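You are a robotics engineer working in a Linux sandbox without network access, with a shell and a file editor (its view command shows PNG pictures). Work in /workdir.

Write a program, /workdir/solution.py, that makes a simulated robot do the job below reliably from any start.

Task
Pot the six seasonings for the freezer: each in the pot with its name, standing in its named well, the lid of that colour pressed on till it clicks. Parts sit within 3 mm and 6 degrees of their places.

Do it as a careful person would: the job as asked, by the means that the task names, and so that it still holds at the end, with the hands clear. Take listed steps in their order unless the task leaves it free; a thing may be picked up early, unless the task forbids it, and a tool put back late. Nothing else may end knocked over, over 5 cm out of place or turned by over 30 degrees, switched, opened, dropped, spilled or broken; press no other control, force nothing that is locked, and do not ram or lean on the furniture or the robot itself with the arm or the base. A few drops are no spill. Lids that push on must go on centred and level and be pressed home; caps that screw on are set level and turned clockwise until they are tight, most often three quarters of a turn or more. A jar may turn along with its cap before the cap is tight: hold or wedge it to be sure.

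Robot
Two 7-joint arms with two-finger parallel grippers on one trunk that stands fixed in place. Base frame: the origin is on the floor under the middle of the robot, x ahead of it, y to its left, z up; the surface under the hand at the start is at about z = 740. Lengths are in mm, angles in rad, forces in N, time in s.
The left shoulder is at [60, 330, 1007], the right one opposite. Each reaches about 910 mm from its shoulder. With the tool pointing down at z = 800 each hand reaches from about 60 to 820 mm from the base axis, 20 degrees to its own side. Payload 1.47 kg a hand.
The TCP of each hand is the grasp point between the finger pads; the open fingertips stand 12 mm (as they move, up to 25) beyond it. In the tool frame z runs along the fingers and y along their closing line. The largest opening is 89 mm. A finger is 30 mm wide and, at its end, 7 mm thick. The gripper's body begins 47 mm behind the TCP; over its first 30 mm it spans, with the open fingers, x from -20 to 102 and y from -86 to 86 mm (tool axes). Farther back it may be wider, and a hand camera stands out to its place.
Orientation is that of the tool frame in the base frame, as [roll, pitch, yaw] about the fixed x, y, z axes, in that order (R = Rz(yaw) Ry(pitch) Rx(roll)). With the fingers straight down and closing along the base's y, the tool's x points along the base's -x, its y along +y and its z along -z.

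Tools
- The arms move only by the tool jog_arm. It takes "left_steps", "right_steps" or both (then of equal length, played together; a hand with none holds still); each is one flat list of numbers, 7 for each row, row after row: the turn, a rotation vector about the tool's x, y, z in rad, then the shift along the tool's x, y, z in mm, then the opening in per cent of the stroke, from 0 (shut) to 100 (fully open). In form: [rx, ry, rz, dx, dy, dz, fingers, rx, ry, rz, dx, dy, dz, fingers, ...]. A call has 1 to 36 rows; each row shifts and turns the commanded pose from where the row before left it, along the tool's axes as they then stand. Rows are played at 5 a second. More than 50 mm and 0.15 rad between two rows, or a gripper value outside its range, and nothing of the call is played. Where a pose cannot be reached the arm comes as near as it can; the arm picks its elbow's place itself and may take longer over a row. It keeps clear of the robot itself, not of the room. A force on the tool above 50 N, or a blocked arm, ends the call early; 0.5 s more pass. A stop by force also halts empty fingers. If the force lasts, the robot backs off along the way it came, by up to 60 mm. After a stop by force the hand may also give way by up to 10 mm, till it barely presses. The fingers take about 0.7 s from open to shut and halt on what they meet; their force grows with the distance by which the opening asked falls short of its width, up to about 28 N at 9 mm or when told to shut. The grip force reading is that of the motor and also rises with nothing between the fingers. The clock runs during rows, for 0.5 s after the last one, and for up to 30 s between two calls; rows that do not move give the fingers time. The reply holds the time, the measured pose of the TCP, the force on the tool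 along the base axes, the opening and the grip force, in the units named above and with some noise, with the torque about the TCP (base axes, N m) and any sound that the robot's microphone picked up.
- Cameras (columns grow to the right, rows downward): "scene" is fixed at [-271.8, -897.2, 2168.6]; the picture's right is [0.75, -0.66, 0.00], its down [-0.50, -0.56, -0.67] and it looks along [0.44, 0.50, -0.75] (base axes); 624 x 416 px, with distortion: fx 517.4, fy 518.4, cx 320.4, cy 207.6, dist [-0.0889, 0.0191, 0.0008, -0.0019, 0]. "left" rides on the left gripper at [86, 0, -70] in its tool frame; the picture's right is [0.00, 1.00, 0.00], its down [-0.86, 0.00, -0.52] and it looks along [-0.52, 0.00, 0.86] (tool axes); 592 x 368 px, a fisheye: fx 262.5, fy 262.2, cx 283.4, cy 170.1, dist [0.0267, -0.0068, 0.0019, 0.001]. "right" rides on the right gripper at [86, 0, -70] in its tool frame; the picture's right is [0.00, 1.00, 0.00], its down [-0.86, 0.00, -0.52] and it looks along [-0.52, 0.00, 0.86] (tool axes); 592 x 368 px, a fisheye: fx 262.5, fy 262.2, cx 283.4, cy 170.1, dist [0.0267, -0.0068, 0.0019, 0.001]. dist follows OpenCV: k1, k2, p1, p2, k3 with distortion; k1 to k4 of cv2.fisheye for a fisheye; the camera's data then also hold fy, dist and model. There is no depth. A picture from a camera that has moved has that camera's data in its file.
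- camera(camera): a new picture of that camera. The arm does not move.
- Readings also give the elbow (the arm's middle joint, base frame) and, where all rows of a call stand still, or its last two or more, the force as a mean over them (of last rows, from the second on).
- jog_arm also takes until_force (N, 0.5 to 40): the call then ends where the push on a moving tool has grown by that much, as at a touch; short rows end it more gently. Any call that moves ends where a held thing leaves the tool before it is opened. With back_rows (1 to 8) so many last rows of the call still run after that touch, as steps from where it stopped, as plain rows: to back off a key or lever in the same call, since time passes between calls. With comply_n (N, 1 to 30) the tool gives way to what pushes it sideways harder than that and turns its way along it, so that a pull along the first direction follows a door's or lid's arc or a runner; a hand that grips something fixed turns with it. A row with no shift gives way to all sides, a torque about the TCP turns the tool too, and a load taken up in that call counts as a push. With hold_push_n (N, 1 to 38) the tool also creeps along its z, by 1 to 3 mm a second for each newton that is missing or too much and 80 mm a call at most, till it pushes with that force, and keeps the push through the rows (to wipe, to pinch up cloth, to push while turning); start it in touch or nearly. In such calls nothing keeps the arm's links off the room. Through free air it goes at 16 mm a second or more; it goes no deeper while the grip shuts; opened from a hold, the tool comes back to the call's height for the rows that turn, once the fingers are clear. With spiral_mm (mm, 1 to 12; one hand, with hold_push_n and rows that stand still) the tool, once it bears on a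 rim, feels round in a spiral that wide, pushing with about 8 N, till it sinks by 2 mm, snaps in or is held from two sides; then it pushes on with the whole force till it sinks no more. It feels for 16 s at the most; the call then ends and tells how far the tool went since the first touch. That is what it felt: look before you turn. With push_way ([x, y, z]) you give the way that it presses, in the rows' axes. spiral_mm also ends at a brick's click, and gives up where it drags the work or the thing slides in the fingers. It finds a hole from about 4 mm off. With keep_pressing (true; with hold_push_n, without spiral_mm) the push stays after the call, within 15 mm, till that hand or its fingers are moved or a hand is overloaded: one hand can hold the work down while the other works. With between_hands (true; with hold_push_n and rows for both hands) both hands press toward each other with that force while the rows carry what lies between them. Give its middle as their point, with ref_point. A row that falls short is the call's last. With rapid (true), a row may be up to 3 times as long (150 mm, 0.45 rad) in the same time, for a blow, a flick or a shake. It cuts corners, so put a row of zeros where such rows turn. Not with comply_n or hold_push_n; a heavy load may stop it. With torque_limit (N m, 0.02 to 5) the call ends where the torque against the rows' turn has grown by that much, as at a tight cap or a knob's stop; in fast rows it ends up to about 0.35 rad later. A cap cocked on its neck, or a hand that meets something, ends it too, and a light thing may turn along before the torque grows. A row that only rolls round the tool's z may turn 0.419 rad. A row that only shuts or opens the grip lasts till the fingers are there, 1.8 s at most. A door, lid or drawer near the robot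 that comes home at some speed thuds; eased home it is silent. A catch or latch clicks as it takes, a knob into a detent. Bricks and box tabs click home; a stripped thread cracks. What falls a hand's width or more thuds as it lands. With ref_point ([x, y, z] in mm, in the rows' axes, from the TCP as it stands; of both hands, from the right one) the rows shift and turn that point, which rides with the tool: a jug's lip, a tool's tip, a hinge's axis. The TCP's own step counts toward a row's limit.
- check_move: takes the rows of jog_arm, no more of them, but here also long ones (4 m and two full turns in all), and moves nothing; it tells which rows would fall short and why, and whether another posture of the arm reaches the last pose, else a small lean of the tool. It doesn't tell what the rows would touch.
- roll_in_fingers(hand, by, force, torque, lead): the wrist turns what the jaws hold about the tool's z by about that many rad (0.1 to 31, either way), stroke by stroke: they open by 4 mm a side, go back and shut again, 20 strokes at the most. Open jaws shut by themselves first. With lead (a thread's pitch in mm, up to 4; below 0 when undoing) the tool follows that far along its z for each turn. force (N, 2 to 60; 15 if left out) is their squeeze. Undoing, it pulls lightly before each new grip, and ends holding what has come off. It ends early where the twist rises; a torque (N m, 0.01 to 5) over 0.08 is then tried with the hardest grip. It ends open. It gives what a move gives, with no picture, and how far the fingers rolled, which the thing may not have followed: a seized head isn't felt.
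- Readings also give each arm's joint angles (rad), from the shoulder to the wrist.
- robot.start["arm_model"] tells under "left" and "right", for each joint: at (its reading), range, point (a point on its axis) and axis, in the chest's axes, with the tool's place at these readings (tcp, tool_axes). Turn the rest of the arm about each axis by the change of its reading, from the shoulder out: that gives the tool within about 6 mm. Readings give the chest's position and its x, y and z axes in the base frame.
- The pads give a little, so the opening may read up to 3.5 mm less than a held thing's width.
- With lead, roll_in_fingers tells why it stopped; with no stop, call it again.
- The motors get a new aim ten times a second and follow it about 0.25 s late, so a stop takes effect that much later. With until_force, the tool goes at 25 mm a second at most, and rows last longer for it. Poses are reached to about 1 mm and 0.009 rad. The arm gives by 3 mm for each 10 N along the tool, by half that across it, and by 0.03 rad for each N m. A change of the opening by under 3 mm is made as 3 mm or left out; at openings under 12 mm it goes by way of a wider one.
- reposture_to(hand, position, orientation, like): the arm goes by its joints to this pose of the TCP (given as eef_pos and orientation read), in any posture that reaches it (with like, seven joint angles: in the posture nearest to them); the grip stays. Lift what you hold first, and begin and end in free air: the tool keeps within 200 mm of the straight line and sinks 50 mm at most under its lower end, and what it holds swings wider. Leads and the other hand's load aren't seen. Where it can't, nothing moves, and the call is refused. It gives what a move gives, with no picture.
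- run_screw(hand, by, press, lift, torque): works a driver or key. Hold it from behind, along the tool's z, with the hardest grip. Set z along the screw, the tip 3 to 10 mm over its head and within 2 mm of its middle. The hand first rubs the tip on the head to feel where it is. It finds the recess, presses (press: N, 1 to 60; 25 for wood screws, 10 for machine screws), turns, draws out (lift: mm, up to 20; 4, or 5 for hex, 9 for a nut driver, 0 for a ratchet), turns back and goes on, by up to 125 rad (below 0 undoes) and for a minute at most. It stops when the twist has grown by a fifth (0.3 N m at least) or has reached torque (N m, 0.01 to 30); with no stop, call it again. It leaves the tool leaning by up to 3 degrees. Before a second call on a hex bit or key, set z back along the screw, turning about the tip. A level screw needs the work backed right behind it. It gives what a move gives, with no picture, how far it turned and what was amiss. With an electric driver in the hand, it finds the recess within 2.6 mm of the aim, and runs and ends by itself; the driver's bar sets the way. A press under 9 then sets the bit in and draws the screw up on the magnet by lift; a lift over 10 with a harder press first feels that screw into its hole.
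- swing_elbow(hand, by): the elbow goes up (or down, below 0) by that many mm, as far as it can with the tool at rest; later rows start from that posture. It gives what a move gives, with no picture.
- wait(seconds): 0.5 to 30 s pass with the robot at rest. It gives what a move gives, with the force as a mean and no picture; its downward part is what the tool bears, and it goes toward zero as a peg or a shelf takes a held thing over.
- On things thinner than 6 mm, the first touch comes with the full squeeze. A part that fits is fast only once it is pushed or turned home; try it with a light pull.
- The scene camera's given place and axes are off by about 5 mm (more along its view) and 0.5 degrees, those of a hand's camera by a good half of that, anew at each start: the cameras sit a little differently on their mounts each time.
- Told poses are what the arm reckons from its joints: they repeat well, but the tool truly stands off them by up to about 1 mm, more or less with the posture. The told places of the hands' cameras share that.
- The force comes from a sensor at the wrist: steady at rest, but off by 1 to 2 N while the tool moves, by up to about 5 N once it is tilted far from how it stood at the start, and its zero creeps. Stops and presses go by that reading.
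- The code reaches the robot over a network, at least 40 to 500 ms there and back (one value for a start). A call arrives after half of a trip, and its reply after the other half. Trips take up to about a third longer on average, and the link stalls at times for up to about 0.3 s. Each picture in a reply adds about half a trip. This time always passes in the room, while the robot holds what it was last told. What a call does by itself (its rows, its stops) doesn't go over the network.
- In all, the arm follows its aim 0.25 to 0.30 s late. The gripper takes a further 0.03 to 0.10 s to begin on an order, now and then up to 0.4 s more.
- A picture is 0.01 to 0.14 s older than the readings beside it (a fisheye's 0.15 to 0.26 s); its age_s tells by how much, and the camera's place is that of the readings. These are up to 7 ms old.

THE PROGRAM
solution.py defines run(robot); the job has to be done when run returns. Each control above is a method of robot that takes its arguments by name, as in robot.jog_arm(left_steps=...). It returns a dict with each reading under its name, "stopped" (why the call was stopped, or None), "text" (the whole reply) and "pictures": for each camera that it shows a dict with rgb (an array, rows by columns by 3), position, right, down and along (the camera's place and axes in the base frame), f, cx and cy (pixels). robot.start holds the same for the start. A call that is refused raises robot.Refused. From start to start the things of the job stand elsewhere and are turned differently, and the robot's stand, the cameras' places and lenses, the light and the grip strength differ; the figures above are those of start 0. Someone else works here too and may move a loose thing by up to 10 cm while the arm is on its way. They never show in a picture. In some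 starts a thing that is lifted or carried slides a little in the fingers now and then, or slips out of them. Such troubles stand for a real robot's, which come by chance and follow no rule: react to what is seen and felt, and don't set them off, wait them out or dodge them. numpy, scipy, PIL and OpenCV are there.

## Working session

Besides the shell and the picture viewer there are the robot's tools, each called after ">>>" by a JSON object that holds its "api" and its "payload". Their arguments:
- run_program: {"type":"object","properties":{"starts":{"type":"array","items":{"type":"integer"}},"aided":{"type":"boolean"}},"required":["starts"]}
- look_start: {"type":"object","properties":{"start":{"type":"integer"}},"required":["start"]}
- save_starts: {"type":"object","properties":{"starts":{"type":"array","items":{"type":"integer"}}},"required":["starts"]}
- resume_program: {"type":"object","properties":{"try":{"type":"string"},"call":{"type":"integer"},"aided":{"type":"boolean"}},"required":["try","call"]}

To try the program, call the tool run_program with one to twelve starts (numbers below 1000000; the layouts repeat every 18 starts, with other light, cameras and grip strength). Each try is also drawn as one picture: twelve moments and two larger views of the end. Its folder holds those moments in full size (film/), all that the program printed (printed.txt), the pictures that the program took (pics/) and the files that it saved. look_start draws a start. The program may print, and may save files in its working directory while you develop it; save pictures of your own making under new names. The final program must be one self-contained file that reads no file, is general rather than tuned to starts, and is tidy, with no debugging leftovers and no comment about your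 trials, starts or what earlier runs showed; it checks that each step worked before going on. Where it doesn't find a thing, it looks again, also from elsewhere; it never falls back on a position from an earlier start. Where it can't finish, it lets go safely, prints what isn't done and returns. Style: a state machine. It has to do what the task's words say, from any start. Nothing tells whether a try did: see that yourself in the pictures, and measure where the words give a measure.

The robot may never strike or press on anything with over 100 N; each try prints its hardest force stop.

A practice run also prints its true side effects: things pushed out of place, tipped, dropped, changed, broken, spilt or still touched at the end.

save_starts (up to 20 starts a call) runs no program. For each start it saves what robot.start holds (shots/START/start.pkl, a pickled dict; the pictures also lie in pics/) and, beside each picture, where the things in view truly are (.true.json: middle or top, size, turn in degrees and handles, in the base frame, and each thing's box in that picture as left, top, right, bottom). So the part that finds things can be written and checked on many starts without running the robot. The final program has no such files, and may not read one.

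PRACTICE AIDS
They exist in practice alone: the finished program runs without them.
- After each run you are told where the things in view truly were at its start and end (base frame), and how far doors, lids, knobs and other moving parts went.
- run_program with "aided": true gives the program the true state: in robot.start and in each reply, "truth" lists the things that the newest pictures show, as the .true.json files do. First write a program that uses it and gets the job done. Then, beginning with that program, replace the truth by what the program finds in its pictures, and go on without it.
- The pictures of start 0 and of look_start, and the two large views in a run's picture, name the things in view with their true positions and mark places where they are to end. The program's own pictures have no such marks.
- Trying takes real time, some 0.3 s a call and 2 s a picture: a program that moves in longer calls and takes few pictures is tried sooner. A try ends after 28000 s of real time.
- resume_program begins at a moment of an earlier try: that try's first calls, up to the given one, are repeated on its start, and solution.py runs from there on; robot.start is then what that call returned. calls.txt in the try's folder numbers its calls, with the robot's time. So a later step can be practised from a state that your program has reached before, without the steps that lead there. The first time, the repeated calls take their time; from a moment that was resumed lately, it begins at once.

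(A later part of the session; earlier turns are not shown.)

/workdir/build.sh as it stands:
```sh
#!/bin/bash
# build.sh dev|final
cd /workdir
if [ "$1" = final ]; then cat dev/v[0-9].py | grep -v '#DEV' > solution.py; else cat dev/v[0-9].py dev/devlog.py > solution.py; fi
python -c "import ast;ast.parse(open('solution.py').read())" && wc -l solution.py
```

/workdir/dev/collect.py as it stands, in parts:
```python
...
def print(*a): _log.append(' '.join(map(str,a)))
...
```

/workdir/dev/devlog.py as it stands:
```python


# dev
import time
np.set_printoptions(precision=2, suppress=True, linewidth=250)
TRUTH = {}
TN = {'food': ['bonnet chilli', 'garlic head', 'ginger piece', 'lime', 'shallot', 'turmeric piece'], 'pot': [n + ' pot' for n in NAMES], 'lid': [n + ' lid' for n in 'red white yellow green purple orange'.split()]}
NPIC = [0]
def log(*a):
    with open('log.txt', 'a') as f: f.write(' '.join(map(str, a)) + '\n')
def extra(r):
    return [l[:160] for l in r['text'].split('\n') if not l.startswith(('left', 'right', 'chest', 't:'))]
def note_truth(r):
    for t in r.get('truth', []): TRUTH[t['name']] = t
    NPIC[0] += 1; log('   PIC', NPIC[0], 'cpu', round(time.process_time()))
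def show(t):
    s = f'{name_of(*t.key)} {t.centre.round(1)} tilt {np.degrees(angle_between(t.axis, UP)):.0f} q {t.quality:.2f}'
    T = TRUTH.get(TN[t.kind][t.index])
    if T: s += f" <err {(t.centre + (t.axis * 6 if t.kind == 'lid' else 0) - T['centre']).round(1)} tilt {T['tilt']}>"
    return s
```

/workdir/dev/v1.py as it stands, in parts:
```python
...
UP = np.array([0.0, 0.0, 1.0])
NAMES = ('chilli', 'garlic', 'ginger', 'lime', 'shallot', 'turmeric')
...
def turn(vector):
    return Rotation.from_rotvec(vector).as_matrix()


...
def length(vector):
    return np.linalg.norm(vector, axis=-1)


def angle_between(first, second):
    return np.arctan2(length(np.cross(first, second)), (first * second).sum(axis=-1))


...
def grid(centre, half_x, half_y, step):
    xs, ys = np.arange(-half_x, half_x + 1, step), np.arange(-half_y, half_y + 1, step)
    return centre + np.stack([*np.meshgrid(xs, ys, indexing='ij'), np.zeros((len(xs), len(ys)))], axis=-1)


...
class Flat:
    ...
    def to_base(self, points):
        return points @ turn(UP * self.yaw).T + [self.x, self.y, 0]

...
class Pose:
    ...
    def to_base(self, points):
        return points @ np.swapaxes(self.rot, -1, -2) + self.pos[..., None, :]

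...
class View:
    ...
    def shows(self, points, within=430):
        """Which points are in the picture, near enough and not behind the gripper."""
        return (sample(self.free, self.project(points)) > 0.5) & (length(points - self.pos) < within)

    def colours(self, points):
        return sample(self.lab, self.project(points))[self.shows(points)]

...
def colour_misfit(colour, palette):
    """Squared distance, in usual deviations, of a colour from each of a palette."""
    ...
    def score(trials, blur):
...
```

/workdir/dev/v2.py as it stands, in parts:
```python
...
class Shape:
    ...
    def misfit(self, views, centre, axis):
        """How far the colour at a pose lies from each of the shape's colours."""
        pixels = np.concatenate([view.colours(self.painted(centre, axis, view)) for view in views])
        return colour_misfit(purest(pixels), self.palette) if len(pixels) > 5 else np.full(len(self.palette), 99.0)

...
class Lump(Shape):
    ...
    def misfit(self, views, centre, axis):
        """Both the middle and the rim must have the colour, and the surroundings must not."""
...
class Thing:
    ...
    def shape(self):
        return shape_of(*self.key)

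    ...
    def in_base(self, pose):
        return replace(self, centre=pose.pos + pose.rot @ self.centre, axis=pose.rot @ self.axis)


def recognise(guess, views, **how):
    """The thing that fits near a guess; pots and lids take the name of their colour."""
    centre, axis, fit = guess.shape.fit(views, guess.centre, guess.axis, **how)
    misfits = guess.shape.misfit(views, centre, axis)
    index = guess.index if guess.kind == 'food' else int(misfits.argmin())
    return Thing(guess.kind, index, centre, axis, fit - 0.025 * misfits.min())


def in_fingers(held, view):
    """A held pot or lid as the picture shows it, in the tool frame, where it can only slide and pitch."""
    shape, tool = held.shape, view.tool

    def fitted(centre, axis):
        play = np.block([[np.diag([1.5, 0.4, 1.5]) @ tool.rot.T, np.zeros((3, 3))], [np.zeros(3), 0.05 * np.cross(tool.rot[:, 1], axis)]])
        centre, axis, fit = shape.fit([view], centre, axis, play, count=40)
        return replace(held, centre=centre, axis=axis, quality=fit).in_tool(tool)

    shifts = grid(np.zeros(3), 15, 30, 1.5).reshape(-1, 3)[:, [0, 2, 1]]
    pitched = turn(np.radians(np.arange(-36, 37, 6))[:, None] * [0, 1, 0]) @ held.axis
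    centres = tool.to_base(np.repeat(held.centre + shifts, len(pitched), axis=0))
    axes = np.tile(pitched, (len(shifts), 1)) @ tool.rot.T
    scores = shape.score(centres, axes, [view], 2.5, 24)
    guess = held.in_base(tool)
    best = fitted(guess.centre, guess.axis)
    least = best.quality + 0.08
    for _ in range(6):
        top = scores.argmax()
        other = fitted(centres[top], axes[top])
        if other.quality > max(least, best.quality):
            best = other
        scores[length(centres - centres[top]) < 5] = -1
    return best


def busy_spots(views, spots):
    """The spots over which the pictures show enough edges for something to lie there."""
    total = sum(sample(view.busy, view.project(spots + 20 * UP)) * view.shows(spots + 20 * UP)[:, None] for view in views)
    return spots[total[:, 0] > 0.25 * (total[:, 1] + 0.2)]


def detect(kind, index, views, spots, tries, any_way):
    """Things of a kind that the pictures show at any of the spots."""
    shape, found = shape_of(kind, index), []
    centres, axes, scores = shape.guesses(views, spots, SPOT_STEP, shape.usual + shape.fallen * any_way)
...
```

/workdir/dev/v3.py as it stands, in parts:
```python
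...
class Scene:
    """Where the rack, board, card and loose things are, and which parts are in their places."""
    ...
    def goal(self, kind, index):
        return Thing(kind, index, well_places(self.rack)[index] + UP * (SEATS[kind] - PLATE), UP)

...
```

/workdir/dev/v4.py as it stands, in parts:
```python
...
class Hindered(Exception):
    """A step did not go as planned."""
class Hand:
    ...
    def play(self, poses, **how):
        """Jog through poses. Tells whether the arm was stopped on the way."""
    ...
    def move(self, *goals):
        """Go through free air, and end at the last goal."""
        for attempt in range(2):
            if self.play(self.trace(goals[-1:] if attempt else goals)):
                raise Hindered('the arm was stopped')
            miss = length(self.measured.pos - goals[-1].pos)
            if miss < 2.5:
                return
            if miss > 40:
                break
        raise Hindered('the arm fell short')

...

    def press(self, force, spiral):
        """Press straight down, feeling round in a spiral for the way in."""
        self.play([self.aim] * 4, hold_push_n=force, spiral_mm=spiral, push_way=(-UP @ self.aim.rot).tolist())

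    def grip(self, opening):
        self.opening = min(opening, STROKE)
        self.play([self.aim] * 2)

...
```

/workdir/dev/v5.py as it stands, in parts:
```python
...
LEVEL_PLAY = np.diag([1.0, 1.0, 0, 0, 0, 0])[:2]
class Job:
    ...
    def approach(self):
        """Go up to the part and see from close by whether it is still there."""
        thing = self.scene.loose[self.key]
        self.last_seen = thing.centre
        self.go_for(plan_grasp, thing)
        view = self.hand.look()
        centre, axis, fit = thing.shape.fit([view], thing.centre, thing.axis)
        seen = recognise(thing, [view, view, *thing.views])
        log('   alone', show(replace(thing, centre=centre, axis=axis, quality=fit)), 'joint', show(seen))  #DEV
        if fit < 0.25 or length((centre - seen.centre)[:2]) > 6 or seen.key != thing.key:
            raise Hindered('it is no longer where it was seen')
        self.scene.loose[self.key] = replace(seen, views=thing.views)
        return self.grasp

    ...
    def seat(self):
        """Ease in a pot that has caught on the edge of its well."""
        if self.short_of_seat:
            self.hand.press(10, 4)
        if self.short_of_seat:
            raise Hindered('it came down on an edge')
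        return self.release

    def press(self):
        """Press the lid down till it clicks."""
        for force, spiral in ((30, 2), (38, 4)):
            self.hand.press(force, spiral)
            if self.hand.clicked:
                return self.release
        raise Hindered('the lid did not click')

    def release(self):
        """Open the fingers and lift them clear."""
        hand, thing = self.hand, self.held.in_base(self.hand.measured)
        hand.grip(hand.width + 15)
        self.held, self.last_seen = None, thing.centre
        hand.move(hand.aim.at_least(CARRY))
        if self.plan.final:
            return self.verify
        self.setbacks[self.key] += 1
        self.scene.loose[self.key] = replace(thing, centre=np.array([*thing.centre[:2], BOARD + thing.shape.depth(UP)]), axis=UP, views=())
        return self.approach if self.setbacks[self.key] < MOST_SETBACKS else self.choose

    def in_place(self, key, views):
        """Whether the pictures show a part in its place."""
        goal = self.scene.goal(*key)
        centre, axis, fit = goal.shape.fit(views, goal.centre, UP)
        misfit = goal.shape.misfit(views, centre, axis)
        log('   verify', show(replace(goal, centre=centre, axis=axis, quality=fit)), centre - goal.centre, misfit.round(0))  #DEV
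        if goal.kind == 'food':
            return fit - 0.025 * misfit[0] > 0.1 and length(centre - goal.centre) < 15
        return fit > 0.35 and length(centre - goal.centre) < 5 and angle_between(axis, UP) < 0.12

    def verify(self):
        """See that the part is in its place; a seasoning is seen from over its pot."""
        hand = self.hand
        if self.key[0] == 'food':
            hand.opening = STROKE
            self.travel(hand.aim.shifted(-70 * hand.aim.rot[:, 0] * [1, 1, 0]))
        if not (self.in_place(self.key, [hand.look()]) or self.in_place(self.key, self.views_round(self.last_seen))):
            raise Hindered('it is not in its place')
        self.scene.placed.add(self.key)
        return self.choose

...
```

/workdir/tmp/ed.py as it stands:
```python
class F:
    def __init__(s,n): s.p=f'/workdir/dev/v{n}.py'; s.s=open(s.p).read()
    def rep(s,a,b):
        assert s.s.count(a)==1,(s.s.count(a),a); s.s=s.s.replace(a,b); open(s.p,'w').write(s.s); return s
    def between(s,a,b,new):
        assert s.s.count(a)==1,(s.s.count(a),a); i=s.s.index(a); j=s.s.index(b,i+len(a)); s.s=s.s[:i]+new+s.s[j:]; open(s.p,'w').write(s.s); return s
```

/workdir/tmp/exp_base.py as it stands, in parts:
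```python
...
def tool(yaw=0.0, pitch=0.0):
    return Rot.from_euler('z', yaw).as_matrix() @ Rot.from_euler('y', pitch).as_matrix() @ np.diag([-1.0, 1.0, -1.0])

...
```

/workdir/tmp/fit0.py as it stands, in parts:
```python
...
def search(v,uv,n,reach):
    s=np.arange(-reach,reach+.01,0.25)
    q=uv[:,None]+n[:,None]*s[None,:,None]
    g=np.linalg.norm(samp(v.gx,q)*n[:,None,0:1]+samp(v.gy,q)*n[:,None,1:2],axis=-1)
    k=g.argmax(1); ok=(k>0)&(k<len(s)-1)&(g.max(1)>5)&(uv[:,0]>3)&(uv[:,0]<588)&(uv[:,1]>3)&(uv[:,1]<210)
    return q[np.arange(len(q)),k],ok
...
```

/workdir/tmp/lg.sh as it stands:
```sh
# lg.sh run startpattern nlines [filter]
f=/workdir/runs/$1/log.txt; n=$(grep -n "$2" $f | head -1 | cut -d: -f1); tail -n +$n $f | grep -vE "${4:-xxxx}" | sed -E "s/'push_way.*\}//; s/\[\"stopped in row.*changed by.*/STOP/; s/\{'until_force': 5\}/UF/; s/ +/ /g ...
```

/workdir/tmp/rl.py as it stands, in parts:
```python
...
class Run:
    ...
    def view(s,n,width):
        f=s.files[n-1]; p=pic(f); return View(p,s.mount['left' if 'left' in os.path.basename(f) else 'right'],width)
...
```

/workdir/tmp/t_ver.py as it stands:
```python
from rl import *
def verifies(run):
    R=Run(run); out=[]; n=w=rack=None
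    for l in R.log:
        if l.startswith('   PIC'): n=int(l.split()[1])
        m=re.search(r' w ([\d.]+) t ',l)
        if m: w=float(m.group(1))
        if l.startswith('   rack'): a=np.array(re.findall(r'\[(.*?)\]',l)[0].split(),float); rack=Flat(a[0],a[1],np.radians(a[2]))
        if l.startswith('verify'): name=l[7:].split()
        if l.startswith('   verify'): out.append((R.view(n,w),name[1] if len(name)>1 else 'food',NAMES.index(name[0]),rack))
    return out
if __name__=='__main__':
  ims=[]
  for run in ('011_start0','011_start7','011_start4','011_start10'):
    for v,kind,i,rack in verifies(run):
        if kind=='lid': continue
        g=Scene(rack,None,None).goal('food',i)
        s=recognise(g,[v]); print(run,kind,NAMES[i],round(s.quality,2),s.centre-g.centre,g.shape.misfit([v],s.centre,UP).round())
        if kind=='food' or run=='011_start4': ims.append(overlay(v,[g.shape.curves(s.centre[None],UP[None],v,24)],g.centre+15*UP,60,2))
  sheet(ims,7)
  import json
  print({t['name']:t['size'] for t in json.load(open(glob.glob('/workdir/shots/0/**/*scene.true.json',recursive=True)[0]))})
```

```bash
cd /workdir; for s in 0 1; do grep -E "^press|hold_push|did not click" runs/015_start$s/log.txt | sed -E "s/'push_way.*\}//; s/; the commanded.*//; s/ +/ /g" | cut -c1-300 | head -26; done
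```

```text
press turmeric lid
 jog right 4 {'hold_push_n': 30, 'spiral_mm': 2, [448. -46.4 849.2] err [-1. -1.2 -0.5] F [0.5, -0.1, 7.1] w 19.3 t 420.3 ['the right tool went since the first touch: [-0.9, -1.2, -0.1]']
 jog right 4 {'hold_push_n': 38, 'spiral_mm': 4, [447. -47.6 848.7] err [ 0.8 0.9 -1.5] F [-0.6, -0.4, 1.1] w 19.3 t 432.8 ['the right tool went since the first touch: [0.8, 1.0, -1.4]', 'heard: snap', 'stopped in row 4 (right hand): it sank and bears again, or is held from two sides
press lime lid
 jog right 4 {'hold_push_n': 30, 'spiral_mm': 2, [442.3 129.9 848.9] err [-0.6 -0.9 -0.2] F [1.1, 0.9, 7.3] w 19.3 t 473.0 ['the right tool went since the first touch: [-0.6, -1.2, -0.1]']
 jog right 4 {'hold_push_n': 38, 'spiral_mm': 4, [441.7 129. 848.7] err [ 0.4 -0.4 -0.3] F [-0.9, 1.9, 8.4] w 19.3 t 489.9 ['the right tool went since the first touch: [0.2, -0.7, -0.1]']
!! the lid did not click
press lime lid
 jog right 4 {'hold_push_n': 30, 'spiral_mm': 2, [439.7 129.7 852.9] err [ 2.1 1.7 -5.6] F [-0.9, -1.1, 2.5] w 19.3 t 503.8 ['the right tool went since the first touch: [2.0, 1.7, -5.5]', 'heard: snap', 'stopped in row 4 (right hand): it sank and bears again, or is held from two sides
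press garlic lid
 jog right 4 {'hold_push_n': 30, 'spiral_mm': 2, [539.3 44.3 849.5] err [ 0.6 -0.5 -0.4] F [-1.8, 1.9, 7.5] w 19.3 t 546.0 ['the right tool went since the first touch: [0.5, -0.1, -0.2]']
 jog right 4 {'hold_push_n': 38, 'spiral_mm': 4, [539.9 43.8 849.1] err [-0.6 0.5 -1.5] F [-1.1, -0.4, 0.9] w 18.7 t 560.2 ['the right tool went since the first touch: [-0.6, 0.7, -1.5]', 'heard: snap', 'stopped in row 4 (right hand): it sank and bears again, or is held from two sides
press shallot lid
 jog right 4 {'hold_push_n': 30, 'spiral_mm': 2, [444. 39.5 850.3] err [ 0.5 -1.3 -1.5] F [-1.8, 0.8, 6.3] w 19.6 t 602.9 ['the right tool went since the first touch: [0.3, -1.2, -0.4]']
 jog right 4 {'hold_push_n': 38, 'spiral_mm': 4, [444.5 38.2 848.8] err [-1.6 -3.3 1.1] F [-2.1, 4.3, 7.5] w 19.6 t 619.7 ['the right tool went since the first touch: [-1.6, -3.6, 1.1]']
!! the lid did not click
press shallot lid
 jog right 4 {'hold_push_n': 30, 'spiral_mm': 2, [443.5 39.7 850.2] err [ 0.2 0.4 -1.7] F [-1.0, -3.7, 9.6] w 19.6 t 645.0 ['the right tool went since the first touch: [-0.3, 0.3, -0.6]']
 jog right 4 {'hold_push_n': 38, 'spiral_mm': 4, [443.7 40.1 848.5] err [ 0.1 -0.4 -0.7] F [-1.4, -2.3, 1.8] w 19.6 t 661.6 ['the right tool went since the first touch: [0.1, -0.5, -0.5]', 'heard: snap', 'stopped in row 4 (right hand): it sank and bears again, or is held from two sides
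press chilli lid
 jog right 4 {'hold_push_n': 30, 'spiral_mm': 2, [534.7 133.7 853.2] err [ 0.9 0.5 -5.5] F [-1.1, -1.3, 2.4] w 19.3 t 688.5 ['the right tool went since the first touch: [1.1, 0.1, -5.3]', 'heard: snap', 'stopped in row 4 (right hand): it sank and bears again, or is held from two sides
press ginger lid
 jog left 4 {'hold_push_n': 30, 'spiral_mm': 2, [542.2 -40.5 853.7] err [ 0.1 0. -1.1] F [0.7, 0.9, 6.9] w 19.3 t 733.2 ['the left tool went since the first touch: [-0.4, 0.1, -0.7]']
 jog left 4 {'hold_push_n': 38, 'spiral_mm': 4, [542.3 -40.5 852.6] err [ 1. 1. -4.5] F [0.7, 0.5, 1.0] w 19.3 t 744.9 ['the left tool went since the first touch: [1.2, 0.9, -4.3]', 'heard: snap', 'stopped in row 4 (left hand): it sank and bears again, or is held from two sides
press turmeric lid
 jog right 4 {'hold_push_n': 30, 'spiral_mm': 2, [ 454.4 -168.1 849.5] err [-1.1 -0.9 -0.8] F [0.2, 0.3, 6.4] w 19.7 t 474.8 ['the right tool went since the first touch: [-1.0, -0.8, -0.2]']
 jog right 4 {'hold_push_n': 38, 'spiral_mm': 4, [ 453.3 -169. 848.7] err [ 0.5 -1.9 0.1] F [1.0, 3.7, 6.2] w 19.7 t 491.7 ['the right tool went since the first touch: [0.6, -2.2, 0.0]']
!! the lid did not click
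press turmeric lid
 jog right 4 {'hold_push_n': 30, 'spiral_mm': 2, [ 453.4 -168.3 848.7] err [ 0.9 -0.6 -0.8] F [-0.9, 2.3, 6.3] w 19.7 t 517.6 ['the right tool went since the first touch: [0.5, -0.6, -0.3]']
 jog right 4 {'hold_push_n': 38, 'spiral_mm': 4, [ 454.3 -168.9 847.9] err [-0.6 1.1 -1. ] F [-0.1, 0.1, 1.2] w 19.7 t 525.9 ['the right tool went since the first touch: [-0.5, 1.3, -1.0]', 'heard: snap', 'stopped in row 4 (right hand): it sank and bears again, or is held from two sides
press ginger lid
 jog right 4 {'hold_push_n': 30, 'spiral_mm': 2, [ 548.3 -163.9 849.3] err [-1.4 -1.2 -0.5] F [1.6, 0.8, 6.4] w 19.7 t 564.3 ['the right tool went since the first touch: [-1.1, -1.1, -0.1]']
 jog right 4 {'hold_push_n': 38, 'spiral_mm': 4, [ 546.9 -165.1 848.8] err [-1. -0.9 -1.1] F [0.4, 1.4, 11.0] w 19.2 t 581.2 ['the right tool went since the first touch: [-0.8, -1.0, -1.1]']
!! the lid did not click
press ginger lid
 jog right 4 {'hold_push_n': 30, 'spiral_mm': 2, [ 547.4 -164.7 848.4] err [-1.3 0.8 -0.7] F [0.7, -2.0, 7.9] w 19.2 t 607.2 ['the right tool went since the first touch: [-1.0, 0.6, -0.1]']
 jog right 4 {'hold_push_n': 38, 'spiral_mm': 4, [ 546.1 -163.9 847.7] err [-0.9 -3.3 0.2] F [1.6, 4.9, 8.5] w 19.2 t 624.0 ['the right tool went since the first touch: [-1.0, -3.4, 0.4]']
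!! the lid did not click
press ginger lid
 jog right 4 {'hold_push_n': 30, 'spiral_mm': 2, [ 547.1 -164.6 848.1] err [ 0. 1.1 -0.7] F [-0.9, -2.7, 9.2] w 19.2 t 649.6 ['the right tool went since the first touch: [-0.7, 1.0, -0.1]']
 jog right 4 {'hold_push_n': 38, 'spiral_mm': 4, [ 547.1 -163.5 847.4] err [ 0.2 -0.4 -0.9] F [-1.0, -0.4, 1.9] w 19.2 t 665.5 ['the right tool went since the first touch: [0.1, -0.5, -0.9]', 'heard: snap', 'stopped in row 4 (right hand): it sank and bears again, or is held from two sides
press chilli lid
 jog right 4 {'hold_push_n': 30, 'spiral_mm': 2, [541.8 12.2 849.1] err [-0.9 0.8 -0.6] F [0.4, -2.4, 8.2] w 19.7 t 707.8 ['the right tool went since the first touch: [-0.7, 0.6, -0.2]']
 jog right 4 {'hold_push_n': 38, 'spiral_mm': 4, [540.9 13. 848.5] err [ 0.1 -5. -0.1] F [-0.1, 3.3, 8.0] w 19.7 t 724.6 ['the right tool went since the first touch: [0.1, -5.0, -0.1]']
!! the lid did not click
press chilli lid
 jog right 4 {'hold_push_n': 30, 'spiral_mm': 2, [541.7 11.4 848.3] err [-0.5 0.6 -0.8] F [-0.6, -2.5, 10.3] w 19.7 t 750.4 ['the right tool went since the first touch: [-0.6, 0.6, -0.3]']
 jog right 4 {'hold_push_n': 38, 'spiral_mm': 4, [541.2 12. 847.5] err [-2.7 -1.5 0.5] F [2.3, 0.4, 7.6] w 19.7 t 767.2 ['the right tool went since the first touch: [-2.7, -1.6, 0.5]']
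!! the lid did not click
```

```bash
cd /workdir && grep -n -A400 "^approach lime lid" runs/015_start6/log.txt | grep -E "plan|held|joint|^[0-9]+.[a-z]|!!|check" | sed -E 's/ +/ /g' | cut -c1-230 | head -44; echo; grep -E "verify turmeric \[" runs/015_start5/log.txt; grep -h SLID runs/015_*/log.txt | sed -E 's/ +/ /g' | cut -c1-200 | grep -v "lime lid" | head -40
```

```text
426:approach lime lid
427- plan right 0.1 True [ 640.28 -316.68 789.12] [ 0.02 -0.01 -1. ] 0.81
432- alone lime lid [ 640.5 -317. 762.9] tilt 1 q 0.66 <err [-0.7 -0. 2.9] tilt 0> joint lime lid [ 640.8 -317. 761.9] tilt 1 q 0.89 <err [-0.3 0. 1.9] tilt 0>
433-grasp lime lid
434- plan right 0.0 True [ 640.38 -316.77 789.27] [ 0.02 -0.01 -1. ] 0.81
438-carry lime lid
439- plan right 0.0 True [429.82 138.94 847.64] [-0. -0. -1.] 0.9
441-align lime lid
443- held [ 0.1 0. 27.64] [ 0. 0. -1.] -> [-20.17 -0.35 14.03] [-0.51 -0. -0.86] lime lid [449.1 137.5 876.6] tilt 31 q 0.93 <err [23.2 -0.5 14.7] tilt 1> SLID
444- plan right 61.8 False [ 385.68 -142.8 761.68] [ 0.44 -0.26 -0.86] 1.05
446-lower lime lid
448-release lime lid
451:approach lime lid
452- plan right 0.0 True [ 407.73 -155. 787.42] [ 0. 0. -1.] 0.99
455- alone lime lid [ 403.3 -151.8 759.3] tilt 1 q 0.78 <err [ 0.2 -0.7 -0.7] tilt 0> joint lime lid [ 403.3 -151.8 759.3] tilt 1 q 0.88 <err [ 0.2 -0.7 -0.7] tilt 0>
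456-grasp lime lid
457- plan right 0.0 True [ 402.85 -151.41 786.72] [ 0.02 -0.01 -1. ] 1.0
461-carry lime lid
462- plan right 0.0 True [430.36 138.94 847.98] [ 0. -0. -1.] 0.9
464-align lime lid
466- held [ 0.77 -0. 27.98] [-0. 0. -1.] -> [-19.32 0.22 14.01] [-0.52 -0. -0.86] lime lid [448.9 138.4 875.6] tilt 31 q 0.90 <err [22.9 -0.6 12.7] tilt 1> SLID
467- plan right 60.2 False [ 386.04 -143.67 762.04] [ 0.45 -0.26 -0.86] 1.04
469-lower lime lid
471-release lime lid
474:approach lime lid
475- plan right 0.0 True [ 407.66 -154.6 787.42] [ 0. 0. -1.] 0.99
478- alone lime lid [ 403.2 -152.9 759.8] tilt 1 q 0.77 <err [ 0.1 -0.8 -0.2] tilt 0> joint lime lid [ 403.2 -152.8 759.9] tilt 1 q 0.86 <err [ 0. -0.8 -0.1] tilt 0>
479-grasp lime lid
480- plan right 0.0 True [ 402.55 -152.52 787.3 ] [ 0.02 -0.01 -1. ] 1.0
484-carry lime lid
485- plan right 0.0 True [430.04 138.94 848.01] [ 0. -0. -1.] 0.9
487-align lime lid
489- held [ 0.5 -0. 28.01] [-0. 0. -1.] -> [-18.73 0.16 13.26] [-0.51 -0. -0.86] lime lid [448. 138.8 876.5] tilt 31 q 0.88 <err [22. -0.3 13.6] tilt 1> SLID
490- plan right 61.6 False [ 386.84 -144.06 761.73] [ 0.45 -0.26 -0.86] 1.04
492-lower lime lid
494-release lime lid
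497:approach lime lid
498- plan right 0.0 True [ 406.16 -154.6 787.42] [ 0. 0. -1.] 0.99
501- alone lime lid [ 403.8 -154.3 760.5] tilt 2 q 0.75 <err [-0.4 -0.2 0.5] tilt 0> joint lime lid [ 403.7 -154.2 760.6] tilt 2 q 0.85 <err [-0.4 -0.1 0.6] tilt 0>
502-grasp lime lid
503- plan right 0.0 True [ 403.04 -153.8 788.03] [ 0.02 -0.02 -1. ] 1.0
507-carry lime lid
508- plan right 0.0 True [430.19 138.94 847.77] [-0. -0. -1.] 0.9
510-align lime lid

   verify turmeric [461.9  36.1 786.7] tilt 0 q 0.45 <err [-1.1 -5.9  2.7] tilt 111> [ 8.03 -5.21  0.73] [18.]
   verify turmeric [463.1  38.8 790.3] tilt 0 q 0.51 <err [ 0.1 -3.2  6.3] tilt 111> [ 9.14 -2.52  4.33] [17.]
 held [-0.35 -0. 27.83] [ 0.01 0. -1. ] -> [-2.16 0.5 28.19] [ 0.11 -0. -0.99] shallot lid [444.4 38.3 862.8] tilt 6 q 0.57 SLID
 held [ 0.73 0. 29.1 ] [-0.14 0. -0.99] -> [-1.9 0.83 29.1 ] [-0.04 -0. -1. ] shallot lid [447.4 -83. 862.2] tilt 6 q 0.62 SLID
 held [-0.44 0. 27.76] [ 0. -0. -1.] -> [-3.51 0.05 31.28] [ 0.05 0. -1. ] ginger lid [551. 44.9 859.3] tilt 3 q 0.58 <err [ 2.7 0.8 -1.7] tilt 1> SLID
 held [ 0.35 -0. 27.16] [-0. -0. -1.] -> [-18.99 0.03 16.02] [-0.51 0. -0.86] shallot lid [467.8 128.6 873.5] tilt 31 q 0.92 SLID
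 held [-0.41 0. 27.99] [-0. 0. -1.] -> [-16.89 0.28 14.7 ] [-0.51 -0. -0.86] shallot lid [466.7 129.1 875.3] tilt 31 q 0.95 SLID
 held [-0.6 -0. 28.11] [-0. 0. -1.] -> [-18.25 0.28 15.58] [-0.51 -0. -0.86] shallot lid [467. 129.1 873.8] tilt 30 q 0.92 SLID
 held [ 0.2 -0. 28.21] [-0. 0. -1.] -> [-18.23 0.33 15.48] [-0.51 0. -0.86] shallot lid [468. 129.1 873.9] tilt 31 q 0.91 SLID
 held [ 0.86 0. 28.02] [-0. -0. -1.] -> [-17.3 0.21 16.1 ] [-0.52 0. -0.85] shallot lid [467.7 129.1 874.2] tilt 31 q 0.97 SLID
 held [ 0.57 0. 27.81] [-0. 0. -1.] -> [-17.82 0.44 15.89] [-0.52 0. -0.86] shallot lid [467.7 129.8 874.5] tilt 31 q 0.92 SLID
 held [-0.21 -0. 21.14] [-0. 0. -1.] -> [-0.84 -0. 16.35] [-0. 0. -1.] garlic pot [583.2 6.8 874.6] tilt 1 q 0.37 <err [ 0.2 -0.2 0.6] tilt 0> SLID
 held [ 0.13 0. 26.99] [-0.01 -0. -1. ] -> [-4.06 -0.62 29.68] [ 0.01 0. -1. ] turmeric lid [486. -83. 861.3] tilt 2 q 0.60 SLID
 held [-0.44 0. 27.59] [ 0. -0. -1.] -> [-13.57 0.14 6.41] [-0.48 0. -0.88] garlic lid [570.2 4.4 883.9] tilt 29 q 0.66 SLID
 held [ 1.49 -0. 29.49] [-0.14 0. -0.99] -> [-4.08 -0.7 27.52] [-0.07 0. -1. ] shallot lid [484.6 3.8 864.1] tilt 5 q 0.71 SLID
```

```bash
cd /workdir && bash tmp/lg.sh 015_start8 '^approach garlic pot' 48 'PIC|jog.*w 88' | cut -c1-210; echo ...; bash tmp/lg.sh 015_start8 '^approach ginger$' 44 'PIC|jog.*w 88' | cut -c1-330;  echo ...; bash tmp/lg.sh 015_start7 '^approach lime pot' 16 'PIC|jog.*w 88' | cut -c1-210
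```

```text
approach garlic pot
 plan left 0.1 True [426.26 416.82 797.82] [ 0.02 0. -1. ] 0.81
 jog left 7 {} [424.74 416.79 872.8 ] err [-0.34 -0.09 0.4 ] F [0.4, 0.1, 0.5] w 73.9 t 101.5 []
 alone garlic pot [425.3 414.7 780.8] tilt 3 q 0.53 <err [-0.7 -2.3 3.8] tilt 0> joint garlic pot [426.5 416.4 778.3] tilt 1 q 0.53 <err [ 0.5 -0.6 1.3] tilt 0>
grasp garlic pot
 plan left 0.0 True [426.17 416.27 798.27] [ 0.01 0.01 -1. ] 0.82
 jog left 2 {} [425.05 415.73 873.26] err [-0.15 -0.03 0.14] F [0.3, 0.1, 0.3] w 73.9 t 103.2 []
 jog left 10 UF [426.17 416.27 798.27] err [-0.37 -0.07 0.53] F [0.3, 0.1, 0.6] w 73.9 t 107.5 []
 jog left 2 {} [425.8 416.2 798.8] err [ 0.1 -0.1 0.6] F [0.3, 0.1, 0.9] w 53.1 t 109.0 []
carry garlic pot
 plan left 0.0 True [582.02 7.3 814.14] [ 0. 0. -1.] 0.82
 jog left 15 {} [582.02 7.3 890. ] err [ 0.58 -0.4 0.4 ] F [0.4, 0.2, 0.2] w 52.8 t 113.0 []
align garlic pot
 held [-0.21 -0. 21.14] [-0. 0. -1.] -> [-0.84 -0. 16.35] [-0. 0. -1.] garlic pot [583.2 6.8 874.6] tilt 1 q 0.37 <err [ 0.2 -0.2 0.6] tilt 0> SLID
 plan left 13.2 False [460.87 370.03 793.35] [ 0. 0. -1.] 1.21
 jog left 10 {} [460.87 370.03 890. ] err [ 0.33 0.17 -0.2 ] F [0.5, 0.0, 0.1] w 52.8 t 116.4 []
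lower garlic pot
 jog left 14 UF [460.87 370.03 786.35] err [ 0.83 -0.03 7.05] F [0.5, 0.3, 0.5] w 52.8 t 121.7 STOP
release garlic pot
 jog left 2 {} [461.7 370. 793.4] err [0. 0. 0.] F [0.4, 0.2, 0.3] w 67.5 t 123.2 []
 jog left 4 {} [461.7 370. 890. ] err [-0.7 -0.5 0.1] F [0.5, 0.2, 0.3] w 68.0 t 124.6 []
approach garlic pot
 plan left 0.0 True [461.97 370.87 797. ] [ 0. 0. -1.] 1.21
 jog left 2 {} [461.97 370.87 872. ] err [-0.67 -0.17 0.4 ] F [0.5, 0.2, 0.6] w 73.6 t 125.9 []
 alone garlic pot [461.6 367.4 781. ] tilt 2 q 0.50 <err [-0.4 -2.6 4. ] tilt 0> joint chilli pot [461.6 367.3 781.1] tilt 2 q -1.91 <err [-96.4 150.3 4.1] tilt 0>
!! it is no longer where it was seen
recover garlic pot
 jog left 2 {} [461.97 370.87 890. ] err [-0.17 0.03 0. ] F [0.6, 0.3, 0.3] w 73.9 t 127.3 []
search_near garlic pot
 found garlic pot [461.6 369.4 778.4] tilt 3 q 0.47 <err [-0.4 -0.6 1.4] tilt 0>
approach garlic pot
 plan left 0.1 True [461.11 370.48 798.41] [ 0.02 -0.05 -1. ] 4.61
 jog left 4 {} [459.23 374.46 873.28] err [-0.83 -0.36 0.92] F [0.2, 0.0, 0.4] w 73.6 t 141.1 []
 alone garlic pot [461.5 370.5 780.1] tilt 2 q 0.53 <err [-0.5 0.5 3.1] tilt 0> joint garlic pot [461.5 369.8 779.2] tilt 2 q 0.47 <err [-0.5 -0.2 2.2] tilt 0>
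grasp garlic pot
 plan left 0.0 True [461.07 370.45 799.15] [ 0.02 -0.03 -1. ] 4.61
 jog left 2 {} [459.51 372.96 874.09] err [0.19 0.14 0.11] F [0.3, 0.0, 0.4] w 73.6 t 142.8 []
 jog left 10 UF [461.07 370.45 799.15] err [ 1.23 1.45 19.05] F [-0.1, 1.0, 3.2] w 73.9 t 146.2 STOP
!! the fingers met something
recover garlic pot
 jog left 3 {} [462.3 371.9 890. ] err [-1.8 -0.8 -0.2] F [0.5, 0.1, 0.4] w 73.9 t 147.5 []
search_near garlic pot
 found garlic pot [489.9 362. 778.4] tilt 3 q 0.37 <err [-1.1 0. 1.4] tilt 0>
approach garlic pot
 plan left 0.4 True [489.25 362.7 798.39] [ 0.03 -0.03 -1. ] 2.28
 jog left 13 {} [486.66 365.26 873.3 ] err [-0.26 -0.56 0.7 ] F [0.4, 0.1, 0.5] w 73.9 t 169.1 []
 alone garlic pot [491.7 361.1 780.5] tilt 1 q 0.50 <err [ 0.7 -0.9 3.5] tilt 0> joint garlic pot [491.1 361.5 779.3] tilt 1 q 0.36 <err [ 0.1 -0.5 2.3] tilt 0>
grasp garlic pot
...
approach ginger
 plan left 4.1 True [692.14 80.32 781.83] [ 0.1 -0.18 -0.98] 2.47
 jog left 8 {} [684.34 93.83 855.19] err [-0.44 -0.33 0.01] F [0.3, 0.5, 0.2] w 49.6 t 432.5 []
 alone ginger [691.6 74.5 760.1] tilt 0 q 0.38 <err [-2.4 -2.5 -0.9] tilt 10> joint ginger [694.9 76.5 760.9] tilt 0 q 0.49 <err [ 0.9 -0.5 -0.1] tilt 10>
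grasp ginger
 plan left 4.3 True [691.76 79.66 781.83] [ 0.15 -0.15 -0.98] 2.73
 jog left 3 {} [680.73 90.69 855.19] err [-0.43 -0.39 0.21] F [0.4, 0.8, -0.1] w 49.6 t 434.9 []
 jog left 10 UF [691.76 79.66 781.83] err [-0.56 -0.26 0.47] F [0.5, 0.5, 0.1] w 49.6 t 439.3 []
 jog left 2 {} [691.2 79.4 782.3] err [ 0.4 -0.1 1. ] F [0.9, 0.4, 2.2] w 28.8 t 440.9 []
carry ginger
 plan left 0.3 True [580.23 -76.63 848.41] [ 0.1 -0.18 -0.98] 2.76
 jog left 10 {} [580.23 -76.63 890. ] err [110.97 155.33 -39.1 ] F [0.5, 0.5, 0.3] w 0.0 t 442.4 ['stopped in row 3 (left hand): the held thing left the tool; the commanded pose is now the measured one']
!! the arm was stopped
recover ginger
 jog left 2 {} [691.2 78.7 890. ] err [-0.3 0. 0.8] F [0.6, 0.6, 0.1] w 0.0 t 443.5 []
search_near ginger
 found ginger [695.2 70.5 760.6] tilt 0 q 0.50 <err [ 0.2 -0.5 -0.4] tilt 10>
approach ginger
 plan left 5.1 True [690.67 70.49 781.83] [ 0.21 0. -0.98] 3.53
 jog left 2 {} [695.8 127. 930.9] err [-0.2 0.2 -0.1] F [0.5, 0.4, 0.4] w 48.8 t 458.5 []
 reposture left [695.8 127. 930.9] err [-0.5 -0.3 0.3] [0.328, 0.764, -0.035, 1.04, 0.026, 1.339, 1.356] []
 jog left 11 {} [675.08 70.49 855.19] err [-0.68 0.11 -0.19] F [0.6, 0.3, -0.1] w 48.8 t 463.4 []
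 alone ginger [695.7 71.8 762.7] tilt 0 q 0.34 <err [0.7 0.8 1.7] tilt 10> joint ginger [694.2 69.8 760.8] tilt 0 q 0.48 <err [-0.8 -1.2 -0.2] tilt 10>
grasp ginger
 plan left 4.4 True [689.75 69.85 781.83] [ 0.21 0. -0.98] 3.53
 jog left 2 {} [674.16 69.85 855.19] err [-0.06 -0.25 0.51] F [0.5, 0.8, 0.2] w 48.8 t 465.5 []
 jog left 10 UF [689.75 69.85 781.83] err [0.45 0.45 0.47] F [0.3, 0.6, 0.2] w 48.8 t 469.9 []
 jog left 2 {} [690.2 70.3 782.3] err [ 0. -0.2 -0.1] F [0.3, 0.6, 1.8] w 30.7 t 471.4 []
carry ginger
 plan left 0.3 True [578.52 -79.29 848.41] [ 0.2 -0.05 -0.98] 3.55
 jog left 10 {} [578.52 -79.29 890. ] err [111.38 149.29 -0.1 ] F [0.8, 0.5, 0.3] w 0.0 t 473.1 ['stopped in row 4 (left hand): the held thing left the tool; the commanded pose is now the measured one']
!! the arm was stopped
recover ginger
search_near ginger
 found ginger [659.5 69. 760.2] tilt 0 q 0.43 <err [-0.5 0. -0.8] tilt 153>
approach ginger
 plan left 2.0 True [659.54 69.01 779.25] [ 0. 0. -1.] 3.81
 jog left 12 {} [659.54 69.01 854.25] err [ 0.36 -0.01 1.35] F [0.5, 0.4, 0.3] w 48.8 t 490.8 []
 alone ginger [663.9 68.4 755.2] tilt 0 q 0.34 <err [ 3.9 -0.6 -5.8] tilt 153> joint ginger [659.5 68.9 760.7] tilt 0 q 0.41 <err [-0.5 -0.1 -0.3] tilt 153>
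grasp ginger
 plan left 1.3 True [659.51 68.9 779.25] [ 0. 0. -1.] 3.81
 jog left 2 {} [659.51 68.9 854.25] err [-0.81 -0. 0.35] F [0.4, 0.3, 0.3] w 48.8 t 492.8 []
 jog left 10 UF [659.51 68.9 779.25] err [-0.71 0.1 -0.25] F [0.4, 0.3, 0.4] w 48.8 t 497.1 []
 jog left 2 {} [658.8 69. 779. ] err [0. 0. 0.1] F [0.4, 0.4, 0.3] w 27.2 t 498.6 []
...
approach lime pot
 plan left 36.8 False [317.19 296.5 767.12] [-0. -0.07 -1. ] 3.21
 jog left 18 {} [317.39 301.62 841.95] err [-0.39 -0.32 -0.25] F [0.3, -0.1, 0.0] w 74.1 t 251.7 []
 alone lime pot [341.4 293.8 765.9] tilt 87 q 0.38 <err [-1.6 -1.2 -0.1] tilt 87> joint lime pot [342.3 294.4 767.4] tilt 87 q 0.35 <err [-0.7 -0.6 1.4] tilt 87>
grasp lime pot
 plan left 36.1 False [317.38 295.82 766.85] [-0. -0.06 -1. ] 3.22
 jog left 2 {} [317.73 300.26 841.72] err [-0.13 -0.26 -0.02] F [0.3, 0.4, 0.1] w 74.1 t 254.3 []
 jog left 10 UF [317.38 295.82 766.85] err [ 0.42 0.38 -0.15] F [0.2, 0.4, -0.3] w 74.1 t 258.8 []
 jog left 2 {} [317.8 296.2 766.7] err [0.3 0. 0.4] F [-0.4, 0.4, 2.6] w 53.6 t 261.0 []
carry lime pot
 plan left 25.4 False [453.63 180.53 806.13] [ 0.79 0.21 -0.57] 0.62
 jog left 27 {} [453.63 180.53 890. ] err [-0.53 -1.43 0.5 ] F [1.5, 0.6, -1.3] w 53.6 t 267.6 []
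align lime pot
 held [24.26 0. -0.35] [-1. -0. -0.05] -> [26.28 0.25 0.06] [-1. -0. -0.03] lime pot [437.8 175.5 869.3] tilt 34 q 0.26 <err [-1.2 -0.5 0.3] tilt 33> 
 plan left 24.7 False [453.7 180.29 806.13] [ 0.79 0.21 -0.57] 0.63
 jog left 2 {} [453.7 180.29 890. ] err [ 0.5 1.41 -1. ] F [1.3, 0.8, -1.0] w 53.6 t 270.0 []
```

```bash
cd /workdir/tmp && python - <<'E'
from ed import F
f=F(2)
f.between("    shifts = grid(np.zeros(3), 15, 30, 1.5)","def busy_spots(",'''    guess = held.in_base(tool)
    best = fitted(guess.centre, guess.axis)
    if best.quality > (0.55 if held.kind == 'lid' else 0.4):
        return best
    middle, reach = (4.5, 7.5) if held.kind == 'lid' else (-9, 24)
    shifts = grid(np.array([0, middle, 0]), 12, reach, 1.5).reshape(-1, 3)[:, [0, 2, 1]]
    pitched = turn(np.radians(np.arange(-24, 25, 4))[:, None] * [0, 1, 0]) @ held.axis
    centres = tool.to_base(np.repeat(held.centre + shifts, len(pitched), axis=0))
    axes = np.tile(pitched, (len(shifts), 1)) @ tool.rot.T
    scores = shape.score(centres, axes, [view], 2.5, 24)
    least = best.quality + 0.08
    for _ in range(6):
        top = scores.argmax()
        other = fitted(centres[top], axes[top])
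        if other.quality > max(least, best.quality):
            best = other
        scores[length(centres - centres[top]) < 5] = -1
    return best


''')
f=F(4)
f.between("    def press(self, force, spiral):","    def grip(",'''    def press(self, force, **how):
        self.play([self.aim] * 4, hold_push_n=force, push_way=(-UP @ self.aim.rot).tolist(), **how)

''')
f.rep("                raise Hindered('the arm was stopped')","                raise Hindered(self.reading['stopped'].split(';')[0])")
f=F(5)
f.rep("self.hand.press(10, 4)","self.hand.press(10, spiral_mm=4)")
f.between('''        """Press the lid down till it clicks."""''',"    def release(",'''        """Press the lid down till it clicks; where it has caught on the rim, feel for the way in first."""
        hand = self.hand
        for attempt, force in enumerate((28, 33, 38)):
            if attempt or self.short_of_seat:
                hand.press(force, spiral_mm=2 + attempt)
            if not hand.clicked:
                hand.press(force, comply_n=3)
            if hand.clicked:
                return self.release
        raise Hindered('the lid did not click')

''')
f.between("        centre, axis, fit = thing.shape.fit([view], thing.centre, thing.axis)\n        seen = recognise","        return self.grasp",'''        centre, axis, fit = thing.shape.fit([view], thing.centre, thing.axis)
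        seen = recognise(thing, [view, view, *thing.views], play=None if thing.views else 2.5 * LEVEL_PLAY)
        log('   alone', show(replace(thing, centre=centre, axis=axis, quality=fit)), 'joint', show(seen))  #DEV
        if fit < 0.25 or length((centre - seen.centre)[:2]) > 6 or thing.views and seen.key != thing.key:
            raise Hindered('it is no longer where it was seen')
        self.scene.loose[self.key] = replace(thing, centre=seen.centre, axis=seen.axis)
''')
f.between("        misfit = goal.shape.misfit(views, centre, axis)\n        log('   verify'","    def verify(",'''        log('   verify', show(replace(goal, centre=centre, axis=axis, quality=fit)), centre - goal.centre, goal.shape.misfit(views, centre, axis).round(0))  #DEV
        if goal.kind == 'food':
            pixels = np.concatenate([view.colours(grid(goal.centre, 18, 18, 2)) for view in views])
            log('   share', np.mean(colour_misfit(pixels.T, goal.shape.palette) < 6).round(2))  #DEV
            return fit > 0.3 and (colour_misfit(pixels.T, goal.shape.palette) < 6).sum() > 0.08 * len(pixels)
        return fit > 0.35 and length(centre - goal.centre) < 5 and angle_between(axis, UP) < 0.12

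''')
E
cat > t_ver2.py <<'E'
from t_ver import *
res={}
for run in sorted(os.listdir('/workdir/runs')):
    if not run.startswith('015'): continue
    done=set()
    for v,kind,i,rack in verifies(run):
        if kind!='food': continue
        done.add(i)
        for j in range(6):
            g=Scene(rack,None,None).goal('food',j)
            if j!=i and (j in done or not v.shows(g.centre,230)): continue
            c,a,fit=g.shape.fit([v],g.centre,UP); px=v.colours(grid(g.centre,18,18,2))
            res.setdefault((NAMES[j],j==i),[]).append((round(fit,2),round(float(np.mean(colour_misfit(px.T,g.shape.palette)<6)),2)))
for k in sorted(res): print(k,res[k][:16])
E
python t_ver2.py; for k in pot lid; do grep -h "^   verify.* $k " ../runs/015*/log.txt | sed -E 's/<err.*>//' | python -c "
import sys,re,numpy as np
A=[(float(re.search(r'q (\S+)',l).group(1)),float(re.search(r'tilt (\d+)',l).group(1)),np.linalg.norm(np.array(re.findall(r'\[(.*?)\]',l)[1].split(),float))) for l in sys.stdin]
A=np.array(A);print(len(A),A.min(0),A.max(0),np.percentile(A,[10,90],axis=0).round(2))"; done; cd ..; ./build.sh dev
```

```text
('chilli', False) [(0.38, 0.0), (0.36, 0.04), (0.42, 0.0), (0.48, 0.0), (0.46, 0.0), (0.4, 0.03), (0.36, 0.01), (0.41, 0.0), (0.38, 0.09), (0.4, 0.0), (0.45, 0.0), (0.39, 0.0)]
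('chilli', True) [(0.7, 0.53), (0.7, 0.49), (0.7, 0.46), (0.7, 0.48), (0.7, 0.5), (0.7, 0.55), (0.7, 0.49), (0.7, 0.5)]
('garlic', False) [(0.33, 1.0), (0.36, 0.99), (0.31, 1.0), (0.32, 0.82), (0.36, 0.97), (0.48, 0.53), (0.31, 1.0), (0.4, 1.0), (0.42, 0.86)]
('garlic', True) [(0.51, 0.99), (0.7, 0.76), (0.58, 1.0), (0.57, 1.0), (0.59, 1.0), (0.66, 0.99), (0.59, 0.99), (0.7, 0.98)]
('ginger', False) [(0.38, 0.29), (0.31, 0.34), (0.47, 0.01), (0.25, 0.22), (0.38, 0.0), (0.36, 0.07), (0.42, 0.3), (0.46, 0.03)]
('ginger', True) [(0.55, 0.43), (0.47, 0.43), (0.54, 0.45), (0.49, 0.43), (0.56, 0.43), (0.53, 0.43), (0.59, 0.44), (0.64, 0.41)]
('lime', False) [(0.37, 0.0), (0.38, 0.04), (0.28, 0.0), (0.38, 0.0), (0.35, 0.0), (0.36, 0.09), (0.36, 0.0), (0.31, 0.0)]
('lime', True) [(0.7, 0.61), (0.7, 0.57), (0.7, 0.62), (0.7, 0.58), (0.7, 0.74), (0.7, 0.6), (0.7, 0.61), (0.7, 0.6)]
('shallot', False) [(0.22, 0.0), (0.43, 0.0), (0.43, 0.0), (0.38, 0.0), (0.33, 0.0), (0.48, 0.0), (0.4, 0.0), (0.39, 0.0), (0.36, 0.0), (0.37, 0.0), (0.45, 0.0)]
('shallot', True) [(0.7, 0.49), (0.7, 0.54), (0.7, 0.51), (0.7, 0.51), (0.7, 0.52), (0.7, 0.53), (0.7, 0.46), (0.7, 0.47)]
('turmeric', False) [(0.42, 0.02), (0.3, 0.02), (0.39, 0.0), (0.32, 0.09), (0.39, 0.0), (0.35, 0.1), (0.39, 0.0), (0.41, 0.01), (0.43, 0.0), (0.41, 0.0), (0.41, 0.0), (0.4, 0.0), (0.32, 0.09), (0.36, 0.0)]
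('turmeric', True) [(0.53, 0.35), (0.52, 0.34), (0.58, 0.37), (0.54, 0.34), (0.42, 0.24), (0.52, 0.11), (0.56, 0.34), (0.5, 0.35), (0.5, 0.35)]
51 [0.38       0.         0.87183714] [ 0.68       12.          6.58394259] [[0.47 1.   1.84]
 [0.63 2.   4.39]]
45 [0.48       0.         0.29580399] [0.98       3.         4.88181319] [[0.61 1.   0.62]
 [0.87 2.   1.97]]
1361 solution.py
```

```bash
cd /workdir/tmp && cat > t_ver3.py <<'E'
from t_ver import *
res={}
for run in sorted(os.listdir('/workdir/runs')):
    if not run.startswith('015'): continue
    done=set()
    for v,kind,i,rack in verifies(run):
        if kind=='food' or (kind,i) in done: continue
        done.add((kind,i))
        for j in range(6):
            g=Scene(rack,None,None).goal(kind,j)
            if j!=i and ((kind,j) in done or not v.shows(g.centre,230)): continue
            c,a,fit=g.shape.fit([v],g.centre,UP,LEVEL_PLAY,count=40)
            res.setdefault((kind,j==i),[]).append((fit,length(c-g.centre),g.shape.misfit([v],c,UP)[j]))
for k in sorted(res): print(k,len(res[k]),'\n',np.percentile(res[k],[0,5,50,95,100],axis=0).T)
E
python t_ver3.py
```

```text
('lid', False) 65 
 [[ 0.12  0.18  0.28  0.38  0.41]
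 [ 1.11  1.73  3.75  6.65  9.2 ]
 [ 0.67  3.69 19.92 47.62 51.17]]
('lid', True) 45 
 [[0.39 0.54 0.71 0.88 0.96]
 [0.29 0.38 0.79 1.76 1.9 ]
 [0.02 0.17 0.62 2.91 4.08]]
('pot', False) 55 
 [[ 0.09  0.13  0.2   0.4   0.45]
 [ 0.15  0.35  1.3   6.59  7.14]
 [ 0.44  2.07 43.81 99.   99.  ]]
('pot', True) 48 
 [[ 0.32  0.35  0.48  0.55  0.59]
 [ 0.23  0.47  1.31  2.17  2.4 ]
 [ 0.09  0.29  9.84 99.   99.  ]]
```

```bash
cd /workdir/tmp && python - <<'E'
from ed import F
f=F(5)
f.rep("centre, axis, fit = goal.shape.fit(views, goal.centre, UP)\n","centre, axis, fit = goal.shape.fit(views, goal.centre, UP, LEVEL_PLAY if goal.kind == 'pot' else None)\n")
f.rep("return fit > 0.35 and length(centre - goal.centre) < 5 and angle_between(axis, UP) < 0.12","return fit > (0.28 if goal.kind == 'pot' else 0.42) and length(centre - goal.centre) < 6 and angle_between(axis, UP) < 0.09")
E
cd ..; ./build.sh dev; cat > tmp/sum.py <<'E'
"""sum.py RUNPREFIX: incidents of each try"""
import sys,glob,re,collections
for d in sorted(glob.glob(f'/workdir/runs/{sys.argv[1]}_start*'),key=lambda d:int(d.split('start')[1])):
    L=open(d+'/log.txt').read().split('\n'); st=''; out=[]; sp=0; t=0
    for i,l in enumerate(L):
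        m=re.search(r' t ([\d.]+) ',l); t=m.group(1) if m else t
        if re.match('[a-z]',l): st=l
        if l.startswith('!!'): out.append(f'   {i+1}: [{st}] t={t} {l[3:110]}')
        if 'SLID' in l: out.append(f'   {i+1}: '+re.sub(' +',' ',l)[:190])
        if 'spiral_mm' in l: sp+=1
    print(d.split('/')[-1],'t',t,'spirals',sp,'repostures',sum('reposture' in l for l in L)-2,open(d+'/printed.txt').read().strip().split('\n')[-1][:60]); print('\n'.join(out)) if out else 0
E
```

```text
1361 solution.py
```

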